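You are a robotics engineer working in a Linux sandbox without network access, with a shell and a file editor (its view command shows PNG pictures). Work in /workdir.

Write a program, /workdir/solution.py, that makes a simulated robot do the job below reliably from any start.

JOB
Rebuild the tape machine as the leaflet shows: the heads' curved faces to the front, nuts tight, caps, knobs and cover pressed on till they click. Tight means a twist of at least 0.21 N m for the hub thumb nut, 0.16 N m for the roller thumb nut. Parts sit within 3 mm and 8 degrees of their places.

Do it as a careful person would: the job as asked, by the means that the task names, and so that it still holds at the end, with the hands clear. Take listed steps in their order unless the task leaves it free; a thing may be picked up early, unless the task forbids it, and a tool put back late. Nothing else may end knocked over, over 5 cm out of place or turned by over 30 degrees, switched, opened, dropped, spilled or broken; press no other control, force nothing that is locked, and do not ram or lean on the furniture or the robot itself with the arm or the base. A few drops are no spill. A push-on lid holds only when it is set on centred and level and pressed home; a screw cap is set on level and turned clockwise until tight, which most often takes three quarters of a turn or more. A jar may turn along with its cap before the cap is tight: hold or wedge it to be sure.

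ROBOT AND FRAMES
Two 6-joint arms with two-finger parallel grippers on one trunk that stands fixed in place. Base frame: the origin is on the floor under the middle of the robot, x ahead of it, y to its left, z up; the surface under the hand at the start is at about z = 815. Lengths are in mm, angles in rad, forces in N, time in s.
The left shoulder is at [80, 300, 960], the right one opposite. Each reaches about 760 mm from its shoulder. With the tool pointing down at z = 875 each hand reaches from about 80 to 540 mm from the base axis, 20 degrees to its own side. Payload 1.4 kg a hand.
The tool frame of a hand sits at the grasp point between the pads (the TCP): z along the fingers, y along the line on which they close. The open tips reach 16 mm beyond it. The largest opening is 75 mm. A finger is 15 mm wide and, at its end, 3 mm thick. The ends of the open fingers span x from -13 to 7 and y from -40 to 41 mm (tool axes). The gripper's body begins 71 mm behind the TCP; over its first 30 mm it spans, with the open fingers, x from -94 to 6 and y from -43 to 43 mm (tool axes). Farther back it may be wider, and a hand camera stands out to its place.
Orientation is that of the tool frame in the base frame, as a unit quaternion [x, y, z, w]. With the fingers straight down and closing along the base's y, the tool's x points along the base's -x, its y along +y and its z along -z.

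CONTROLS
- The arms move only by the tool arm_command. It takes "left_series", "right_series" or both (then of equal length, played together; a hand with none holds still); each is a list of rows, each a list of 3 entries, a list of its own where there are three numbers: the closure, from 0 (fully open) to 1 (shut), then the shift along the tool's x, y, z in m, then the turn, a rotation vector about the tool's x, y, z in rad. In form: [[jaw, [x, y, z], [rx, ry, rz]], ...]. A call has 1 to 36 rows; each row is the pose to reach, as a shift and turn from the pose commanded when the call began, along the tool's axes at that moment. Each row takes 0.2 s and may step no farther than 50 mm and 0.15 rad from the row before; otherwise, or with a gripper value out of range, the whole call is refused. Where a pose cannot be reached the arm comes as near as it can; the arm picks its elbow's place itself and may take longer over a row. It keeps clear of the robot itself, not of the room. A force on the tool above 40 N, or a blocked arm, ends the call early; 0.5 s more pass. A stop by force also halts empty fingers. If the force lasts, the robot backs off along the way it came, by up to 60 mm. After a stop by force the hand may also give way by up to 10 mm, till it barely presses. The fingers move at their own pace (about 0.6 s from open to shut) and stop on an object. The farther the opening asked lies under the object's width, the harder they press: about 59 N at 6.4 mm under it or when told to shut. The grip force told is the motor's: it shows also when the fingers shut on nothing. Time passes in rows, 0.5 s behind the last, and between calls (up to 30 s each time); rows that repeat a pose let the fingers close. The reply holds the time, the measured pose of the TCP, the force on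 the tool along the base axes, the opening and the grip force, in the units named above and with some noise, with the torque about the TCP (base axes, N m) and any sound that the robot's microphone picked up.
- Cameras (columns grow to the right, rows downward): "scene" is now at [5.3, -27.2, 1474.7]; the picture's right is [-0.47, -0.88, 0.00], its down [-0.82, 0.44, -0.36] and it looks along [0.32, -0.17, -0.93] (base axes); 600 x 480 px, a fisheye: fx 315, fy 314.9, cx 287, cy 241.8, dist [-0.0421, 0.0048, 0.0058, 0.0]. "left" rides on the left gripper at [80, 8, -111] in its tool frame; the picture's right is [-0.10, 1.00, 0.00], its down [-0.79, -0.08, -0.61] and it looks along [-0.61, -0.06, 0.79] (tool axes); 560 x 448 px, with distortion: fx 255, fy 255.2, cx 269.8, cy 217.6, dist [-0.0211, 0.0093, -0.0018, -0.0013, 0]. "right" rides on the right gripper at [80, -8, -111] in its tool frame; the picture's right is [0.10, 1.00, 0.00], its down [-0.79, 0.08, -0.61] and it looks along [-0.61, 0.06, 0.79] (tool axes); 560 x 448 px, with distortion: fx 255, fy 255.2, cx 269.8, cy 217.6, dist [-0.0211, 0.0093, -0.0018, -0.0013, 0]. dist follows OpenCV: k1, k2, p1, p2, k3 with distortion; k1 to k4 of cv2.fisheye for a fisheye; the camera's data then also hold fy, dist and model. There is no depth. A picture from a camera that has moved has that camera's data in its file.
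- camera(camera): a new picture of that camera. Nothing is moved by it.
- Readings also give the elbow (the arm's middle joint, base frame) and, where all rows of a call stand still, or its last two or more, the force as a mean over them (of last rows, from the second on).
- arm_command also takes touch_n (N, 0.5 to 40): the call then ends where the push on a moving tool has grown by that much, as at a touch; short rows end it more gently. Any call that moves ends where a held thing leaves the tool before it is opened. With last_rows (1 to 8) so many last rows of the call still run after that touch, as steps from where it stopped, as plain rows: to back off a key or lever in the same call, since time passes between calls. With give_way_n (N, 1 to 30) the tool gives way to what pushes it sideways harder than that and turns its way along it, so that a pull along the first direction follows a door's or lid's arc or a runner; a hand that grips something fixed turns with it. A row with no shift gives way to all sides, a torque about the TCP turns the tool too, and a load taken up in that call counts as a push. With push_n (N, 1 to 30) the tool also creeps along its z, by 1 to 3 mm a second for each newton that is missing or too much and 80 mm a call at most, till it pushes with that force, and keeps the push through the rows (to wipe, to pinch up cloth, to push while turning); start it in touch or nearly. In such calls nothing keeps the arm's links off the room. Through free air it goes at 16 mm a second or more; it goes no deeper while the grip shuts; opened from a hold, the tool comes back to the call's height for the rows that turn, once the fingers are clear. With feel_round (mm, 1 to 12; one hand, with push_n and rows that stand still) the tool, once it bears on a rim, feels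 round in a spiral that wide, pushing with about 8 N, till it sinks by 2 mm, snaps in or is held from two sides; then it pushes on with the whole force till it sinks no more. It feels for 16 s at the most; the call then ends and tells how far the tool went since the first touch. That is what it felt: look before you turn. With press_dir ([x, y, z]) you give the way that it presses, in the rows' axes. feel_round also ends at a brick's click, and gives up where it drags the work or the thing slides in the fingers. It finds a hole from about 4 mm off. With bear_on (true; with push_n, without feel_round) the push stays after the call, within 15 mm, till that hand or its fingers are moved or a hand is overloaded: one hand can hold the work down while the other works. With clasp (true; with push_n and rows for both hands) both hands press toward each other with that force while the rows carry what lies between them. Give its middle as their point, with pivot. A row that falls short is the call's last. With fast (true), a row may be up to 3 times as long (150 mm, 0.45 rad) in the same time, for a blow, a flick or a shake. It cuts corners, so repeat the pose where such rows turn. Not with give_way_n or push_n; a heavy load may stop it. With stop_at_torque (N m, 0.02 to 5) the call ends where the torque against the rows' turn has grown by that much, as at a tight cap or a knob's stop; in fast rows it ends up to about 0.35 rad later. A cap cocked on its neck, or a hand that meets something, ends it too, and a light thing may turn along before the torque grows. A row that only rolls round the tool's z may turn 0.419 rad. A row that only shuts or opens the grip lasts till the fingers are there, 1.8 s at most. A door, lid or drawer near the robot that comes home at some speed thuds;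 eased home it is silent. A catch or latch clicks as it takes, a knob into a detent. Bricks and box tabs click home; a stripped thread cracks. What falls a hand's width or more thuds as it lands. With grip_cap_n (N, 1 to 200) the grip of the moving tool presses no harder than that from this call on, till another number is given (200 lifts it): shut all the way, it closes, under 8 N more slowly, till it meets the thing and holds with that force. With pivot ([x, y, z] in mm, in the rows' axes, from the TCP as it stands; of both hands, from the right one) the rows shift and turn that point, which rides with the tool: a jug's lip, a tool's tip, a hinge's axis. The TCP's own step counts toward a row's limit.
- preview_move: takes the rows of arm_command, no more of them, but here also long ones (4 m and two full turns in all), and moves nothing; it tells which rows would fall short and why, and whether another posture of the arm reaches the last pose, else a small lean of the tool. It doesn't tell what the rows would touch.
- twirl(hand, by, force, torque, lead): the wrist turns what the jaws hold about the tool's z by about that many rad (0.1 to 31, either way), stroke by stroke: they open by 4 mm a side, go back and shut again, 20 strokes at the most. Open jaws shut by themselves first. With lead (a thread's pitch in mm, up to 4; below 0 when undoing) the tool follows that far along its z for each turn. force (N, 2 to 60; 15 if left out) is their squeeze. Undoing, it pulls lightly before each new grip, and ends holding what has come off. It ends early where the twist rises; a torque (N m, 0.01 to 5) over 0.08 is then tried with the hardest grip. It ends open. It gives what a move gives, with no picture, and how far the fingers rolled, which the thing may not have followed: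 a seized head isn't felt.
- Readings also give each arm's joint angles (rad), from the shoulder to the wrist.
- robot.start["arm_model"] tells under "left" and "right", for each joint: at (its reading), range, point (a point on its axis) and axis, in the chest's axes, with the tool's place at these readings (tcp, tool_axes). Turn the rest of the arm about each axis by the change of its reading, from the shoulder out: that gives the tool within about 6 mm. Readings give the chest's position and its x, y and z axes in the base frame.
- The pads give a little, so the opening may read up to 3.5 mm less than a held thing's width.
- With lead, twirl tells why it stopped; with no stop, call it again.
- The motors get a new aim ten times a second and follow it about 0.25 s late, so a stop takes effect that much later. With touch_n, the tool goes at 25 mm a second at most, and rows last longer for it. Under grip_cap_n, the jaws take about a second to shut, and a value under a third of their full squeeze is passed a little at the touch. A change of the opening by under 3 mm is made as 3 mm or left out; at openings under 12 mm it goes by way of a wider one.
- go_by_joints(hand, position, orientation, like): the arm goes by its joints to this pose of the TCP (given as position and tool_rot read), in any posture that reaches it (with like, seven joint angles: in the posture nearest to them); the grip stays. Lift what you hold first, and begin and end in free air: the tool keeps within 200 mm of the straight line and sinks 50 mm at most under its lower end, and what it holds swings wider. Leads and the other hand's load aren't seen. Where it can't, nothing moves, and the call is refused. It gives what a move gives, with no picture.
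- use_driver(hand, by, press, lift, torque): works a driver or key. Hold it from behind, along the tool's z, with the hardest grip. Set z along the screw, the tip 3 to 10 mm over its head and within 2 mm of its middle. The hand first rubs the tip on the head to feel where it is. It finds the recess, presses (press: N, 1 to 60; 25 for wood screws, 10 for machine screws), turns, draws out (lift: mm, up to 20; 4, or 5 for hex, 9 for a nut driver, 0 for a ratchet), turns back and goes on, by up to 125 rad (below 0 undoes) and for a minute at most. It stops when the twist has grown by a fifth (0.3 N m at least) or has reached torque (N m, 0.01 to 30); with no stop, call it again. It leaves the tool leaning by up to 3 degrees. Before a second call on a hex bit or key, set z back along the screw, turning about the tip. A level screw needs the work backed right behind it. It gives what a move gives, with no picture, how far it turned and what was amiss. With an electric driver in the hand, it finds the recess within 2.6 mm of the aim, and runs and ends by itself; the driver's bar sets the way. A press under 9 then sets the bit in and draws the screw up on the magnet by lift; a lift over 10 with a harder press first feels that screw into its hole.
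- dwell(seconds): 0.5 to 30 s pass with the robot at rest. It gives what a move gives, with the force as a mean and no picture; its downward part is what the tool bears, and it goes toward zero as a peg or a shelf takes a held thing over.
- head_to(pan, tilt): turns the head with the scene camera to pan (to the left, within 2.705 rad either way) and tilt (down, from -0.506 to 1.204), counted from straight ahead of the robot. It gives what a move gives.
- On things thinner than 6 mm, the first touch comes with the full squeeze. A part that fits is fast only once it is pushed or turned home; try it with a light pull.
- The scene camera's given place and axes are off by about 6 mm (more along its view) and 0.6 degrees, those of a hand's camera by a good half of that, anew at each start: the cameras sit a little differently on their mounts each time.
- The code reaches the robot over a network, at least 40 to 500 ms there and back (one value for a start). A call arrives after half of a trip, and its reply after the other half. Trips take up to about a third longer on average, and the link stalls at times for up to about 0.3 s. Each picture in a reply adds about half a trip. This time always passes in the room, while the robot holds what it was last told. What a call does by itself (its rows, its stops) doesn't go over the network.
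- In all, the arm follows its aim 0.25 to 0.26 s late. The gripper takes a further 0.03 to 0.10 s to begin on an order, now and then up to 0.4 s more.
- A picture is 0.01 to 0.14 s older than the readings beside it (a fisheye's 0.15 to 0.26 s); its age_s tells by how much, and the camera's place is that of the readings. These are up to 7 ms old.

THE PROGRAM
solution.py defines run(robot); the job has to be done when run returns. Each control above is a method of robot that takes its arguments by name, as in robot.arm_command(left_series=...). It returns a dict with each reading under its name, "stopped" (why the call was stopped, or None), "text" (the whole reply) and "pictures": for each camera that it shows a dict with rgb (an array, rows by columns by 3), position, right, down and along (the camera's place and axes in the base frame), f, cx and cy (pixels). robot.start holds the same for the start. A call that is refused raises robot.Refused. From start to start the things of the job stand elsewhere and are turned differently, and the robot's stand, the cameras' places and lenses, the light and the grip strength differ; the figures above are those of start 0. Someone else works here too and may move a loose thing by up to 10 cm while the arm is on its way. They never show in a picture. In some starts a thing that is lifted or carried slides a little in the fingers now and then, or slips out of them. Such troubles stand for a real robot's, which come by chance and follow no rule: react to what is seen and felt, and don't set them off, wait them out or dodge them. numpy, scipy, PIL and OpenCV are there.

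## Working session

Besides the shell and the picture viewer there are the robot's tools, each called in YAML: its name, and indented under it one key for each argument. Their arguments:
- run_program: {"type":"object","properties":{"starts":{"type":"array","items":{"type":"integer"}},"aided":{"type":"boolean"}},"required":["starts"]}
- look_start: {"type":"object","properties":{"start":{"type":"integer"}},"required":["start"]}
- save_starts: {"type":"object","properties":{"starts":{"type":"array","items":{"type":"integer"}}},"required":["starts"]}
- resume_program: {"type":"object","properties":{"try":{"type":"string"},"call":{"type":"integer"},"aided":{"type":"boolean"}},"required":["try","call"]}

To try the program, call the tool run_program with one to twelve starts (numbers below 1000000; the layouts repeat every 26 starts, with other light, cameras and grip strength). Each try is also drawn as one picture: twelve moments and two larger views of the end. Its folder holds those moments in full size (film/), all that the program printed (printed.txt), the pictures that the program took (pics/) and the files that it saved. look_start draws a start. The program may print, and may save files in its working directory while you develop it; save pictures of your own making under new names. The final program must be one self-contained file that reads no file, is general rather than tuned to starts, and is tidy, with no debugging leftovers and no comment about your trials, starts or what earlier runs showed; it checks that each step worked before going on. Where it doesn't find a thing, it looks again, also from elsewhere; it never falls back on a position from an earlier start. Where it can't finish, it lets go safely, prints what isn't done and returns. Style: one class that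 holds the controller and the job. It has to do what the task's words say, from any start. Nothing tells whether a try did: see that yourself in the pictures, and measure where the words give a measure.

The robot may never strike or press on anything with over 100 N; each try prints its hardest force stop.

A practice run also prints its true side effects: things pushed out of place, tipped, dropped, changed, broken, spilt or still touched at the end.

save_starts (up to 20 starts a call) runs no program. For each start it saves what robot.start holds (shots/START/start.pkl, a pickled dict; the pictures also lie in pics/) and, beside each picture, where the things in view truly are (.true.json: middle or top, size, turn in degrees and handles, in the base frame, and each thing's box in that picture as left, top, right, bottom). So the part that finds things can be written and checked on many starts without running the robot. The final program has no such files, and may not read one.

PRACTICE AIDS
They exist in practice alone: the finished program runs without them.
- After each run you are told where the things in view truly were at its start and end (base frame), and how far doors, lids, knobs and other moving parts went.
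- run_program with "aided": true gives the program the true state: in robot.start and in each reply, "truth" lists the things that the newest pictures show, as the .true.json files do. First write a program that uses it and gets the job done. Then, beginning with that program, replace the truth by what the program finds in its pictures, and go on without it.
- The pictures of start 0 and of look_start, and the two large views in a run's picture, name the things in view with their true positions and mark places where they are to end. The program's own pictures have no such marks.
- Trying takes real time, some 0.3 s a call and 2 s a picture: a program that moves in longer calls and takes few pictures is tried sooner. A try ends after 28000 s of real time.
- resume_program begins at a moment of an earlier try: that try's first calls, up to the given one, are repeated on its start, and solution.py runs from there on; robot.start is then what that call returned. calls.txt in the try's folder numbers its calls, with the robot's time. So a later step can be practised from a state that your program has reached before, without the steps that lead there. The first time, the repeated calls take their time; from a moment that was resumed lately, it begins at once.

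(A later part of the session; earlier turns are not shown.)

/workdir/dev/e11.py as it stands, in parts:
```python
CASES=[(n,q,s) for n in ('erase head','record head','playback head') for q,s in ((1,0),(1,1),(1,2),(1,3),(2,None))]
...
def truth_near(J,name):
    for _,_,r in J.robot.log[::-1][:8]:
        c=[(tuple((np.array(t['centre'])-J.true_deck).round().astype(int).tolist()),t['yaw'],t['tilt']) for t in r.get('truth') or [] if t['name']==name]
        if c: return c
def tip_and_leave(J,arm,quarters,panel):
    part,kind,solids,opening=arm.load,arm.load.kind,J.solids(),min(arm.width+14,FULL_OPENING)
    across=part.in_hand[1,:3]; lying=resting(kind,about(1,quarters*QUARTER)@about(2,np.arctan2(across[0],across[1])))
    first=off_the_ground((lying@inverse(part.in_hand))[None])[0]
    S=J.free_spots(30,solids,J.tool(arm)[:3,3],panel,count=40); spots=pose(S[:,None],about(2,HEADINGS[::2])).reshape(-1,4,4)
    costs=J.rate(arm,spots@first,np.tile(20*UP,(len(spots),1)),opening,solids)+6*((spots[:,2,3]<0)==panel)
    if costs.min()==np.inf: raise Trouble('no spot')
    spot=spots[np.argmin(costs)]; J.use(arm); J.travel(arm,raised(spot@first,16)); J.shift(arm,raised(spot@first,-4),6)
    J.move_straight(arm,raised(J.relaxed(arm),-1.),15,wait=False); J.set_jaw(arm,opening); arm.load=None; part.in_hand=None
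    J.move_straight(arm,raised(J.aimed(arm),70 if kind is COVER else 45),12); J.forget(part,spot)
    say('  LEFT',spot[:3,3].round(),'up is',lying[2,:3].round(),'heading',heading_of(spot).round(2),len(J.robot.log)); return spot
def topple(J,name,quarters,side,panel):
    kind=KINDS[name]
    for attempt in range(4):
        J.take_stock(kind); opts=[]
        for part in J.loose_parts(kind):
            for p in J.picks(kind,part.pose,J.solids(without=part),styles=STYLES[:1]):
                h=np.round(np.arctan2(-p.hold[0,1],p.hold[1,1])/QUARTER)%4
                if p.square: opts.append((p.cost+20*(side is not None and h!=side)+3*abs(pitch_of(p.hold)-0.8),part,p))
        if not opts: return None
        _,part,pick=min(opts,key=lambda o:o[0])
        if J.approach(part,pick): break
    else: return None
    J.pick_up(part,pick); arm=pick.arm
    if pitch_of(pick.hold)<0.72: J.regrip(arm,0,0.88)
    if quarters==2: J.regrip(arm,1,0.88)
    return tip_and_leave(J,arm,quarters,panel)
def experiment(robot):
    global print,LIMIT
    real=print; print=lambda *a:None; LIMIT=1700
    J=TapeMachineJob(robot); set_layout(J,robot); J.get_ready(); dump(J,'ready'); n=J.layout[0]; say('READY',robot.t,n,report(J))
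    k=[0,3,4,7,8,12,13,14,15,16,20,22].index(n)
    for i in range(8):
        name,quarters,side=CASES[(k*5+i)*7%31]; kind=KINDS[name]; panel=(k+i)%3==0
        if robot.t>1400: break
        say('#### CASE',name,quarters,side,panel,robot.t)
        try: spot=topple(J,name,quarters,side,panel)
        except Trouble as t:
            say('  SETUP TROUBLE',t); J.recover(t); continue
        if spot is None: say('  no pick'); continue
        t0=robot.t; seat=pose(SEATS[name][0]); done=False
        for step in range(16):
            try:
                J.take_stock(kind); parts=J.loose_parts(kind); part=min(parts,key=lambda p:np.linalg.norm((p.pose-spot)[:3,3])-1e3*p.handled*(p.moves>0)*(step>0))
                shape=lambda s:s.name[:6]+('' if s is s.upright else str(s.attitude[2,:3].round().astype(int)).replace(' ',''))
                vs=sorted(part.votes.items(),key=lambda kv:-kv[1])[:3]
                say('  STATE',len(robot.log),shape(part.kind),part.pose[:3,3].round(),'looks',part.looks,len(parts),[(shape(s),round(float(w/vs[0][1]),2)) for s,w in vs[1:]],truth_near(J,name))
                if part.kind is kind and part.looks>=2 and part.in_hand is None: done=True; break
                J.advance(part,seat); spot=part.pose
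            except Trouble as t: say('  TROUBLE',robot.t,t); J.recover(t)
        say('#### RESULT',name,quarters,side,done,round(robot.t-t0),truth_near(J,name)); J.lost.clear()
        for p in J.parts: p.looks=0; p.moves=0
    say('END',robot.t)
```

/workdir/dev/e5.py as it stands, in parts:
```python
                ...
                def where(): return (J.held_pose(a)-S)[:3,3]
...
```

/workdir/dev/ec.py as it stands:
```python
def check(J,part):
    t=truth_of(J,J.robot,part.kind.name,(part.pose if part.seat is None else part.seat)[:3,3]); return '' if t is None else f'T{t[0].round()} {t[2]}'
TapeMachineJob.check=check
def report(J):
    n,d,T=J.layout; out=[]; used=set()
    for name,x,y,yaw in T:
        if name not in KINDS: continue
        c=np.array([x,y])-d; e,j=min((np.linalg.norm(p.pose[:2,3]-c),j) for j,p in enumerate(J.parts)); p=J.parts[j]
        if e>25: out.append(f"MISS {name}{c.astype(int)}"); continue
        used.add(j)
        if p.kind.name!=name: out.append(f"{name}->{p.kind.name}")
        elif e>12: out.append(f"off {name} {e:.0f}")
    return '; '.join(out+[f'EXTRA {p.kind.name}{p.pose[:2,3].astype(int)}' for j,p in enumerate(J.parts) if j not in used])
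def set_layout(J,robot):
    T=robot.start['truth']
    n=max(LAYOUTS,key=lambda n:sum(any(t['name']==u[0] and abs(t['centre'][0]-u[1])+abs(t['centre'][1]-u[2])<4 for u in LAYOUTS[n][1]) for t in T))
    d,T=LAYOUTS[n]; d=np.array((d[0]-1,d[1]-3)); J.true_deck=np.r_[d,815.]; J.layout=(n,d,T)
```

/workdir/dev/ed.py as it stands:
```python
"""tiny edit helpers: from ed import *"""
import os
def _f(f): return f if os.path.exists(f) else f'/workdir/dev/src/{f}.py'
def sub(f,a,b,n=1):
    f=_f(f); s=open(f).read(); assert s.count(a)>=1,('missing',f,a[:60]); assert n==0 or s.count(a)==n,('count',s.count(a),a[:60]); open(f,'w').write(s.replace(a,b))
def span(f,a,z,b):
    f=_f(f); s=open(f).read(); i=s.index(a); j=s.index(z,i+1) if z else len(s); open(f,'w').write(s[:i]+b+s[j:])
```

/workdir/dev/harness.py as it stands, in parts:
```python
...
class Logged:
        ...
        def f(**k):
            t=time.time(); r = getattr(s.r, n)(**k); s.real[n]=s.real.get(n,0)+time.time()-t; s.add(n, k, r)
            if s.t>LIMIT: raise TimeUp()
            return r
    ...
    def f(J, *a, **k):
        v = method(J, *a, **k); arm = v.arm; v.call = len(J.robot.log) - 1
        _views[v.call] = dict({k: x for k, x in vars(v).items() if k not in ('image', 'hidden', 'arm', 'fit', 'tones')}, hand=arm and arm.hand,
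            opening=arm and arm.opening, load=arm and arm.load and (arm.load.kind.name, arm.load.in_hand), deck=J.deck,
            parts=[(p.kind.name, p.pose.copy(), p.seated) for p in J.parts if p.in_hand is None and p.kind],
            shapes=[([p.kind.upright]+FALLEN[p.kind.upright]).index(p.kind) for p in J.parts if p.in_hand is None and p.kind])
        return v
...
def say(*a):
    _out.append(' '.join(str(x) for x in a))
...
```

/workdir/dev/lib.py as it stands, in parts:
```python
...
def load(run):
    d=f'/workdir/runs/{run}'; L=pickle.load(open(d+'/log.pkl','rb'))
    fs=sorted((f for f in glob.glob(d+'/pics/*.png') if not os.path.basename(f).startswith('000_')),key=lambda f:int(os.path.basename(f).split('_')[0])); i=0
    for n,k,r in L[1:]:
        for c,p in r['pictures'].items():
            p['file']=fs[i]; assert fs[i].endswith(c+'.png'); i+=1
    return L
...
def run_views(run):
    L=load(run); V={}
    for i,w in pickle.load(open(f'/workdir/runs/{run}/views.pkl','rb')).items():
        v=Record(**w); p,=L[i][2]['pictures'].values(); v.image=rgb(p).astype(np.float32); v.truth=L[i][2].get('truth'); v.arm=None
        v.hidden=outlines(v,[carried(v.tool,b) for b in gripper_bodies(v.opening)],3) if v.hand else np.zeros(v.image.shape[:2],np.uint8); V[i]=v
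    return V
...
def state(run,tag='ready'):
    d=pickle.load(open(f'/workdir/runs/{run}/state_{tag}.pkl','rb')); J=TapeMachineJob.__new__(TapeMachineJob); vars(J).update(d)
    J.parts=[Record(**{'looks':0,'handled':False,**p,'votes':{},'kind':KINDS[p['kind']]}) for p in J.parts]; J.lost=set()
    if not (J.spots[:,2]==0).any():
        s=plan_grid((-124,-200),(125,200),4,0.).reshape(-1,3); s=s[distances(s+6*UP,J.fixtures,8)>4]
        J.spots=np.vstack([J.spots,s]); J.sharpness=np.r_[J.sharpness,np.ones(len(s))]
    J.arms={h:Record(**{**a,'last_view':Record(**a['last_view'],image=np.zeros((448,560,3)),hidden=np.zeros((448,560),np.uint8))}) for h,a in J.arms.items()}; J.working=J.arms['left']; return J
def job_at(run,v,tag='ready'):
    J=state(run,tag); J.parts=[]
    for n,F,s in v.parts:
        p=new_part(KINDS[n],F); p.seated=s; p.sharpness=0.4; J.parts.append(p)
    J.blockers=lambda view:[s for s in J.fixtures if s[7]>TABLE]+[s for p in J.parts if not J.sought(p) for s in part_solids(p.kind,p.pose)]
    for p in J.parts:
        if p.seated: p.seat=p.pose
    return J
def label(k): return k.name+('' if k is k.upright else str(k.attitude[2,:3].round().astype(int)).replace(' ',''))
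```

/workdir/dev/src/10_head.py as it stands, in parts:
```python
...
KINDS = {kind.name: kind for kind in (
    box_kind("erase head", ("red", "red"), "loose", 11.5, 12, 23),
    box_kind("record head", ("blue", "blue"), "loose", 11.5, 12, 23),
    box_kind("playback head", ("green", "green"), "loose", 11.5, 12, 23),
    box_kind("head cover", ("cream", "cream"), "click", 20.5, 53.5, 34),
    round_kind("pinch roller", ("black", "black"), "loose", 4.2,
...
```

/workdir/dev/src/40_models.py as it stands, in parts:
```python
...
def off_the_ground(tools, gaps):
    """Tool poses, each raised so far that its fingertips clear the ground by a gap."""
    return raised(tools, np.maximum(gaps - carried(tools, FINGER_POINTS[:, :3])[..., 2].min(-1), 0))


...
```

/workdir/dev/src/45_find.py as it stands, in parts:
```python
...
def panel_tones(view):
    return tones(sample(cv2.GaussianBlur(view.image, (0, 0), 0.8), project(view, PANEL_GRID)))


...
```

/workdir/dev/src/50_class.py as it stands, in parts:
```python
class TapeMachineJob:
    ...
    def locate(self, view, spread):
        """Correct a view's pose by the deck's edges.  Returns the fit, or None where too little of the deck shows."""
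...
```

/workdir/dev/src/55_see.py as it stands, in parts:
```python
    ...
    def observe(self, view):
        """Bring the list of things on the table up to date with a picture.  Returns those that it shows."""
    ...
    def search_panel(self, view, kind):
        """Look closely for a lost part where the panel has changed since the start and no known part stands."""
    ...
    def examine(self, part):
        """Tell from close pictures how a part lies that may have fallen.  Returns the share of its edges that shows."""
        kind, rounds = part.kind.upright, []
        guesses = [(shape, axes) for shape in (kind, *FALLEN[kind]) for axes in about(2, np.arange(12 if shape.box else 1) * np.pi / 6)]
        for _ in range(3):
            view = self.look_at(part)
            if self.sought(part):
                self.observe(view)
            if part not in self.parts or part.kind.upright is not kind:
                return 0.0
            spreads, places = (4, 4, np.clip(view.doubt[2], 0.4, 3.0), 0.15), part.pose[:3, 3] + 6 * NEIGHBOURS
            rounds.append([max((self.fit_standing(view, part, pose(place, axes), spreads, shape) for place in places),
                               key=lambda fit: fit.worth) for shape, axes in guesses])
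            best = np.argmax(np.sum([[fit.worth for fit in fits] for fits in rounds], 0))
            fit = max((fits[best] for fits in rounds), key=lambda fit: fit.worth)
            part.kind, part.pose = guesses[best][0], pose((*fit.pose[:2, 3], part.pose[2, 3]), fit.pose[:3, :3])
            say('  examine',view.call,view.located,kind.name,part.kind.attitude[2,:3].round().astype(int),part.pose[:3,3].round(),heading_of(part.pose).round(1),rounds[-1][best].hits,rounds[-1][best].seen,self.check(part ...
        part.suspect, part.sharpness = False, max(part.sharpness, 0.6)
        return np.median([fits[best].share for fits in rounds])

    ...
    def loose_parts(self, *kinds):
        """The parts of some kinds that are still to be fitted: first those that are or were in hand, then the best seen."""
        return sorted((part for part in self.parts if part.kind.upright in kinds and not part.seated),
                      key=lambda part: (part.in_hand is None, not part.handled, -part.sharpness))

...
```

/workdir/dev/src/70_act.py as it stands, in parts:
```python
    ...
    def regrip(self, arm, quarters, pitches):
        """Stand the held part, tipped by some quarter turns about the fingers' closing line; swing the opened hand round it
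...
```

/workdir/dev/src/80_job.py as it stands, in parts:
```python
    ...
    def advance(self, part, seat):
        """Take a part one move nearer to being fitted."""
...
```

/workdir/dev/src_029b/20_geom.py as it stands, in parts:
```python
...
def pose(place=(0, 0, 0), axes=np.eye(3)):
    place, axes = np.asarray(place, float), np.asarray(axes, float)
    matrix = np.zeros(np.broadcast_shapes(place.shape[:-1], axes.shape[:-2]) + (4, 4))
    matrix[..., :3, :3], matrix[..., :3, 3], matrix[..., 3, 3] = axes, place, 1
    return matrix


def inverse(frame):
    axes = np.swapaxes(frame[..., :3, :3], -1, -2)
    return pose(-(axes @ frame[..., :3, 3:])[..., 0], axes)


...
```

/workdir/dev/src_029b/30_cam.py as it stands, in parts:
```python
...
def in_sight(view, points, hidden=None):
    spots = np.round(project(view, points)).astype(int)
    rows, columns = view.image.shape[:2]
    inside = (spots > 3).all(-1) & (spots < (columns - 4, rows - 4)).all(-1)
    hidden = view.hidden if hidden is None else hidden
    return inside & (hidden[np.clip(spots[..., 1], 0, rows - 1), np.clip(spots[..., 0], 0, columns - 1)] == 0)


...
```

```bash
cd /workdir/dev; cat > p.py <<'E'
from ed import *
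sub('e11.py','off_the_ground((lying@inverse(part.in_hand))[None])[0]','off_the_ground((lying@inverse(part.in_hand))[None],2.5)[0]')
sub('e11.py','J.regrip(arm,0,0.88)','J.regrip(arm,0,[0.88])')
sub('e11.py','J.regrip(arm,1,0.88)','J.regrip(arm,1,[0.88])')
span('e11.py',"                vs=sorted(","                J.advance(part,seat)","""                say('  STATE',len(robot.log),shape(part.kind),part.pose[:3,3].round(),'suspect',part.suspect,len(parts),truth_near(J,name))
                if part.kind is kind and not part.suspect and part.in_hand is None: done=True; break
""")
sub('e11.py','p.looks=0; p.moves=0','p.moves=0; p.suspect=False')
sub('e11.py',"name,quarters,side=CASES[(k*5+i)*7%31]; kind=KINDS[name]; panel=(k+i)%3==0","name,quarters,side=CASES[((k*5+i)*7+3)%31]; kind=KINDS[name]; panel=(k+i)%3==1")
E
python3 p.py; for i in $(seq 56); do [ -f att0.pkl -a -f att1.pkl ] && break; sleep 10; done; ls att?.pkl
```

```text
att0.pkl
att1.pkl
```

```bash
cd /workdir/dev; cat > t88.py <<'E'
import pickle,numpy as np
R={**pickle.load(open('att0.pkl','rb')),**pickle.load(open('att1.pkl','rb'))}
def ev(f,name,bonus=0):
    bad=[];M=[]
    for i,(n,t,H,cls,right) in sorted(R.items()):
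        W=f(H[...,0],H[...,1]+1e-9,H[...,2]).max(-1).mean(0); W=W+bonus*(cls==0); r=W[right].max(); o=W[~right].max()
        if o>r: bad.append(f"{i}{n[:4]}{t}/{len(H)}")
        if t==0: M.append(r-o)
    print(name,len(bad),' '.join(bad),'| upright margins',np.sort(M)[:4].round(),len(M))
for c in (0.3,0.5,0.7):
  for K in (0,50,100,200): ev(lambda h,s,f:h-c*(s-h)+K*f,f'c={c} K={K}')
ev(lambda h,s,f:h*h/s*(0.3+f),'merit')
ev(lambda h,s,f:h*h/s*(0.5+f),'merit.5')
ev(lambda h,s,f:h*h/s*(0.7+f),'merit.7')
for b in (4,8): ev(lambda h,s,f:h-.5*(s-h)+100*f,f'bonus {b}',b)
E
python3 t88.py
```

```text
c=0.3 K=0 5 2reco0/1 4hub 0/1 37head180/2 43play0/1 61reco0/1 | upright margins [-9. -7. -4. -2.] 40
c=0.3 K=50 5 2reco0/1 4hub 0/1 37head180/2 43play0/1 61reco0/1 | upright margins [-5. -4. -4. -2.] 40
c=0.3 K=100 5 2reco0/1 4hub 0/1 37head180/2 43play0/1 61reco0/1 | upright margins [-4. -4. -3. -2.] 40
c=0.3 K=200 4 2reco0/1 4hub 0/1 37head180/2 43play0/1 | upright margins [-4. -4. -2.  2.] 40
c=0.5 K=0 4 2reco0/1 4hub 0/1 37head180/2 61reco0/1 | upright margins [-6. -4. -2.  3.] 40
c=0.5 K=50 4 2reco0/1 4hub 0/1 37head180/2 61reco0/1 | upright margins [-2. -2. -1.  3.] 40
c=0.5 K=100 3 2reco0/1 4hub 0/1 37head180/2 | upright margins [-2. -2.  1.  3.] 40
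c=0.5 K=200 3 2reco0/1 4hub 0/1 37head180/2 | upright margins [-2. -2.  3.  5.] 40
c=0.7 K=0 2 2reco0/1 37head180/2 | upright margins [-3.  0.  2.  8.] 40
c=0.7 K=50 2 2reco0/1 37head180/2 | upright margins [-1.  2.  3.  8.] 40
c=0.7 K=100 2 2reco0/1 37head180/2 | upright margins [-1.  2.  5.  8.] 40
c=0.7 K=200 2 2reco0/1 37head180/2 | upright margins [-1.  2.  8.  9.] 40
merit 2 2reco0/1 4hub 0/1 | upright margins [-2. -1.  4.  4.] 40
merit.5 2 2reco0/1 4hub 0/1 | upright margins [-2. -1.  4.  6.] 40
merit.7 2 2reco0/1 4hub 0/1 | upright margins [-3. -1.  4.  7.] 40
bonus 4 1 37head180/2 | upright margins [2. 2. 5. 7.] 40
bonus 8 1 37head180/2 | upright margins [ 6.  6.  9. 11.] 40
```

```bash
cd /workdir/dev; cat >> t88.py <<'E'
print()
for k in (1.0,1.05,1.1,1.15,1.25):
    bad=[]
    for i,(n,t,H,cls,right) in sorted(R.items()):
        W=(H[...,0]**2/(H[...,1]+1e-9)*(0.3+H[...,2])).max(-1).mean(0)*np.where(cls==0,k,1)
        if W[~right].max()>W[right].max(): bad.append(f"{i}{n[:4]}{t}/{len(H)}")
    print(k,bad)
E
python3 t88.py | tail -5; cat > p.py <<'E'
from ed import *
sub('55_see','key=lambda fit: fit.worth) for shape','key=lambda fit: fit.merit) for shape')
sub('55_see','best = np.argmax(np.sum([[fit.worth for fit in fits] for fits in rounds], 0))','best = np.argmax(np.sum([[fit.merit for fit in fits] for fits in rounds], 0) * [1 + 0.08 * (shape is kind) for shape, _ in guesses])')
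sub('55_see','for fits in rounds), key=lambda fit: fit.worth)','for fits in rounds), key=lambda fit: fit.merit)')
E
python3 p.py; python3 build.py aid.py ec.py e11.py; python3 -c "
import ast;ast.parse(open('/workdir/solution.py').read())"; cat t82.py | cut -c1-250; head -30 fake.py | cut -c1-160
```

```text
1.0 ['2reco0/1', '4hub 0/1']
1.05 ['2reco0/1']
1.1 []
1.15 ['58eras90/3']
1.25 ['8eras180/2', '39reco180/1', '40reco180/1', '49eras90/3', '58eras90/3', '75play180/2', '91reco180/1', '92reco180/2', '95reco180/1', '96reco180/1']
from lib import *
import sys,time
run=sys.argv[1]; V=run_views(run); name=sys.argv[2]; ims=[]
for c in map(int,sys.argv[3:]):
    if c not in V: continue
    v=V[c]; J=job_at(run,v); J.lost={KINDS[name]}
    J.parts=[p for p in J.parts if p.kind.name!=name or p.seated]
    T=[((np.array(t['centre'])-v.deck[:3,3]).round(),t['yaw'],t['tilt']) for t in (v.truth or []) if t['name']==name]
    print(c,v.hand,v.located,'truth',T)
    if not v.hand: J.locate(v,np.diag([8]*3+[0.015]*3)**2)
    t=time.time(); shown=J.observe(v)
    for p in shown:
        if p.kind.name==name or any(np.hypot(*(p.pose[:2,3]-x[0][:2]))<25 for x in T):
            vs=sorted(p.votes.items(),key=lambda kv:-kv[1])[:4]; m=vs[0][1]
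            print('   ',label(p.kind),p.pose[:3,3].round(),round(heading_of(p.pose),2),round(p.sharpness,2),[(label(k),round(float(w/m),2)) for k,w in vs[1:]])
            ims.append(overlay(v,p.kind,p.pose,label=f'{c}'))
    print('    t',round(time.time()-t,1))
if ims: save('m.png',grid(ims,min(6,len(ims))))
"""offline fake robot: kinematics, crude contacts, ray-cast pictures.  python3 fake.py [-v] [-e events] layout..."""
import sys,time,lib,traceback
from lib import *
exec(open('aid.py').read().split('\n')[0])
START=pickle.load(open('/workdir/shots/12/start.pkl','rb'))
TT=tones(np.array([55.,100,140]))
def paint(n):
    m,r,g=TT+PAINTS[n][:3]; return np.exp([m+r/2-g/3,m+2*g/3,m-r/2-g/3])-8
def cast(o,d,shape,size):
    with np.errstate(all='ignore'):
        lo,hi=(size[0]-o)/d,(size[1]-o)/d; a,b=np.minimum(lo,hi),np.maximum(lo,hi)
        if shape=='cyl':
            A=d[...,0]**2+d[...,1]**2; B=o[0]*d[...,0]+o[1]*d[...,1]; D=B*B-A*(o[0]**2+o[1]**2-size[1][0]**2); q=np.sqrt(D)
            a[...,0]=a[...,1]=(-B-q)/A; b[...,0]=b[...,1]=(-B+q)/A
        t=a.max(-1); return np.where((t<b.min(-1))&(t>0),t,np.inf),a.argmax(-1)
def part_prims(k,F):
    top,side,patch=(paint(k.paints[i]) for i in (0,1,-1)); out=[]
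    if k.box:
        d,w=k.box; head=k.name!='head cover'
        out.append((F,'box',((-5.5 if head else -d,-w,0),(d,w,k.height)),top,side))
        if head:
            for y in (11.3,10,8.3,6,3.5): out.append((F,'box',((head_front(y-.6),-y,0),(-5.5,y,k.height)),patch,patch*.7))
        return out
    P=k.profile
    for (r0,z0,_),(r1,z1,_) in zip(P,P[1:]):
        if z1>z0:
            n=1 if abs(r1-r0)<.6 else 3
            for i in range(n): r=r0+(r1-r0)*(i+.5)/n; out.append((F,'cyl',((-r,-r,z0+(z1-z0)*i/n),(r,r,z0+(z1-z0)*(i+1)/n)),top,side))
    if k.name=='pinch roller': out.append((F,'cyl',((-9.3,-9.3,-.02),(9.3,9.3,20.02)),patch,patch))
    out.append((F,'cyl',((-4.1,-4.1,-.04),(4.1,4.1,k.height+.04 if P[-1,0] else 1)),side*.35,side*.35))
```

```bash
cd /workdir/dev; sed -i 's/1 + 0.08 \* (shape is kind)/1 + 0.1 * (shape is kind)/' src/55_see.py; sed -i "s/'looks':0,'handled':False/'suspect':False,'handled':False/; /if not (J.spots\[:,2\]==0).any():/,+2d" lib.py; cat > t91.py <<'E'
import lib
from lib import *
lib.say=print
run='029_start4'; V=run_views(run); H=[i for i in V if V[i].fisheye]; v=V[447]; J=job_at(run,v); k=J.spots[:,2]<0; J.spots,J.sharpness=J.spots[k],J.sharpness[k]; J.check=lambda p:''
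for h in (H[3],447): J.locate(V[h],np.diag([8]*3+[0.015]*3)**2)
J.bare_panel=panel_tones(V[H[3]])
T=[(t['name'],(np.array(t['centre'])-v.deck[:3,3]).round(),t['tilt']) for t in v.truth if t['tilt']>20]; print(T)
kind=KINDS[T[0][0]]; J.lost={kind}; J.parts=[p for p in J.parts if p.kind is not kind]
print([(label(p.kind),p.suspect) for p in J.observe(v)])
near=sorted((i for i in V if V[i].hand and 380<i and in_sight(V[i],T[0][1][None])[0]),key=lambda i:np.linalg.norm(V[i].pose[:3,3]-T[0][1])); print(near[:5])
it=iter(near*3)
def la(part,arm=None):
    i=next(it); V[i].call=i; return V[i]
J.look_at=la; import time; t=time.time(); J.search_panel(v,kind); print([(label(p.kind),p.pose[:3,3].round(),p.suspect) for p in J.loose_parts(kind)],time.time()-t)
E
OMP_NUM_THREADS=1 python3 t91.py 2>&1 | cut -c1-400; python3 build.py aid.py ec.py e11.py
```

```text
[('record head', array([-113.,  433.,  -63.]), 90), ('pinch roller', array([  17., -160.,   18.]), 90)]
[('reel table', False), ('reel table', False), ('hub adaptor', False), ('hub adaptor', False), ('guide roller', False), ('guide roller', False), ('head cover', False), ('record head[0-10]', True), ('playback head', False), ('hub thumb nut', False), ('level knob', False), ('level knob', False), ('erase head', False), ('roller thumb nut', False), ('roller cap', False), ('roller cap', False), ('capst
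[417, 395]
[('record head[0-10]', array([-119.,  441.,  -75.]), True)] 0.007798671722412109
```

```bash
cd /workdir/dev; sed -i 's/^kind=KINDS\[T\[0\]/T=T[1:]; kind=KINDS[T[0]/; s/380<i and/200<i and/' t91.py; OMP_NUM_THREADS=1 python3 t91.py 2>&1 | cut -c1-200 | tail -8
```

```text
[('record head', array([-113.,  433.,  -63.]), 90), ('pinch roller', array([  17., -160.,   18.]), 90)]
[('reel table', False), ('reel table', False), ('hub adaptor', False), ('hub adaptor', False), ('guide roller', False), ('guide roller', False), ('head cover', False), ('playback head', False), ('hub 
[355, 303, 206, 210, 238]
  panel 1.4 [  18. -154.]
  examine 355 True pinch roller [-1  0  0] [  11. -152.    0.] 1.8 98 111 
  examine 303 True pinch roller [-1  0  0] [  12. -152.    0.] 1.8 111 113 
  examine 206 True pinch roller [-1  0  0] [  12. -152.    0.] 1.8 70 79 
[('pinch roller[-100]', array([  12., -152.,    0.]), False)] 5.200254440307617
```

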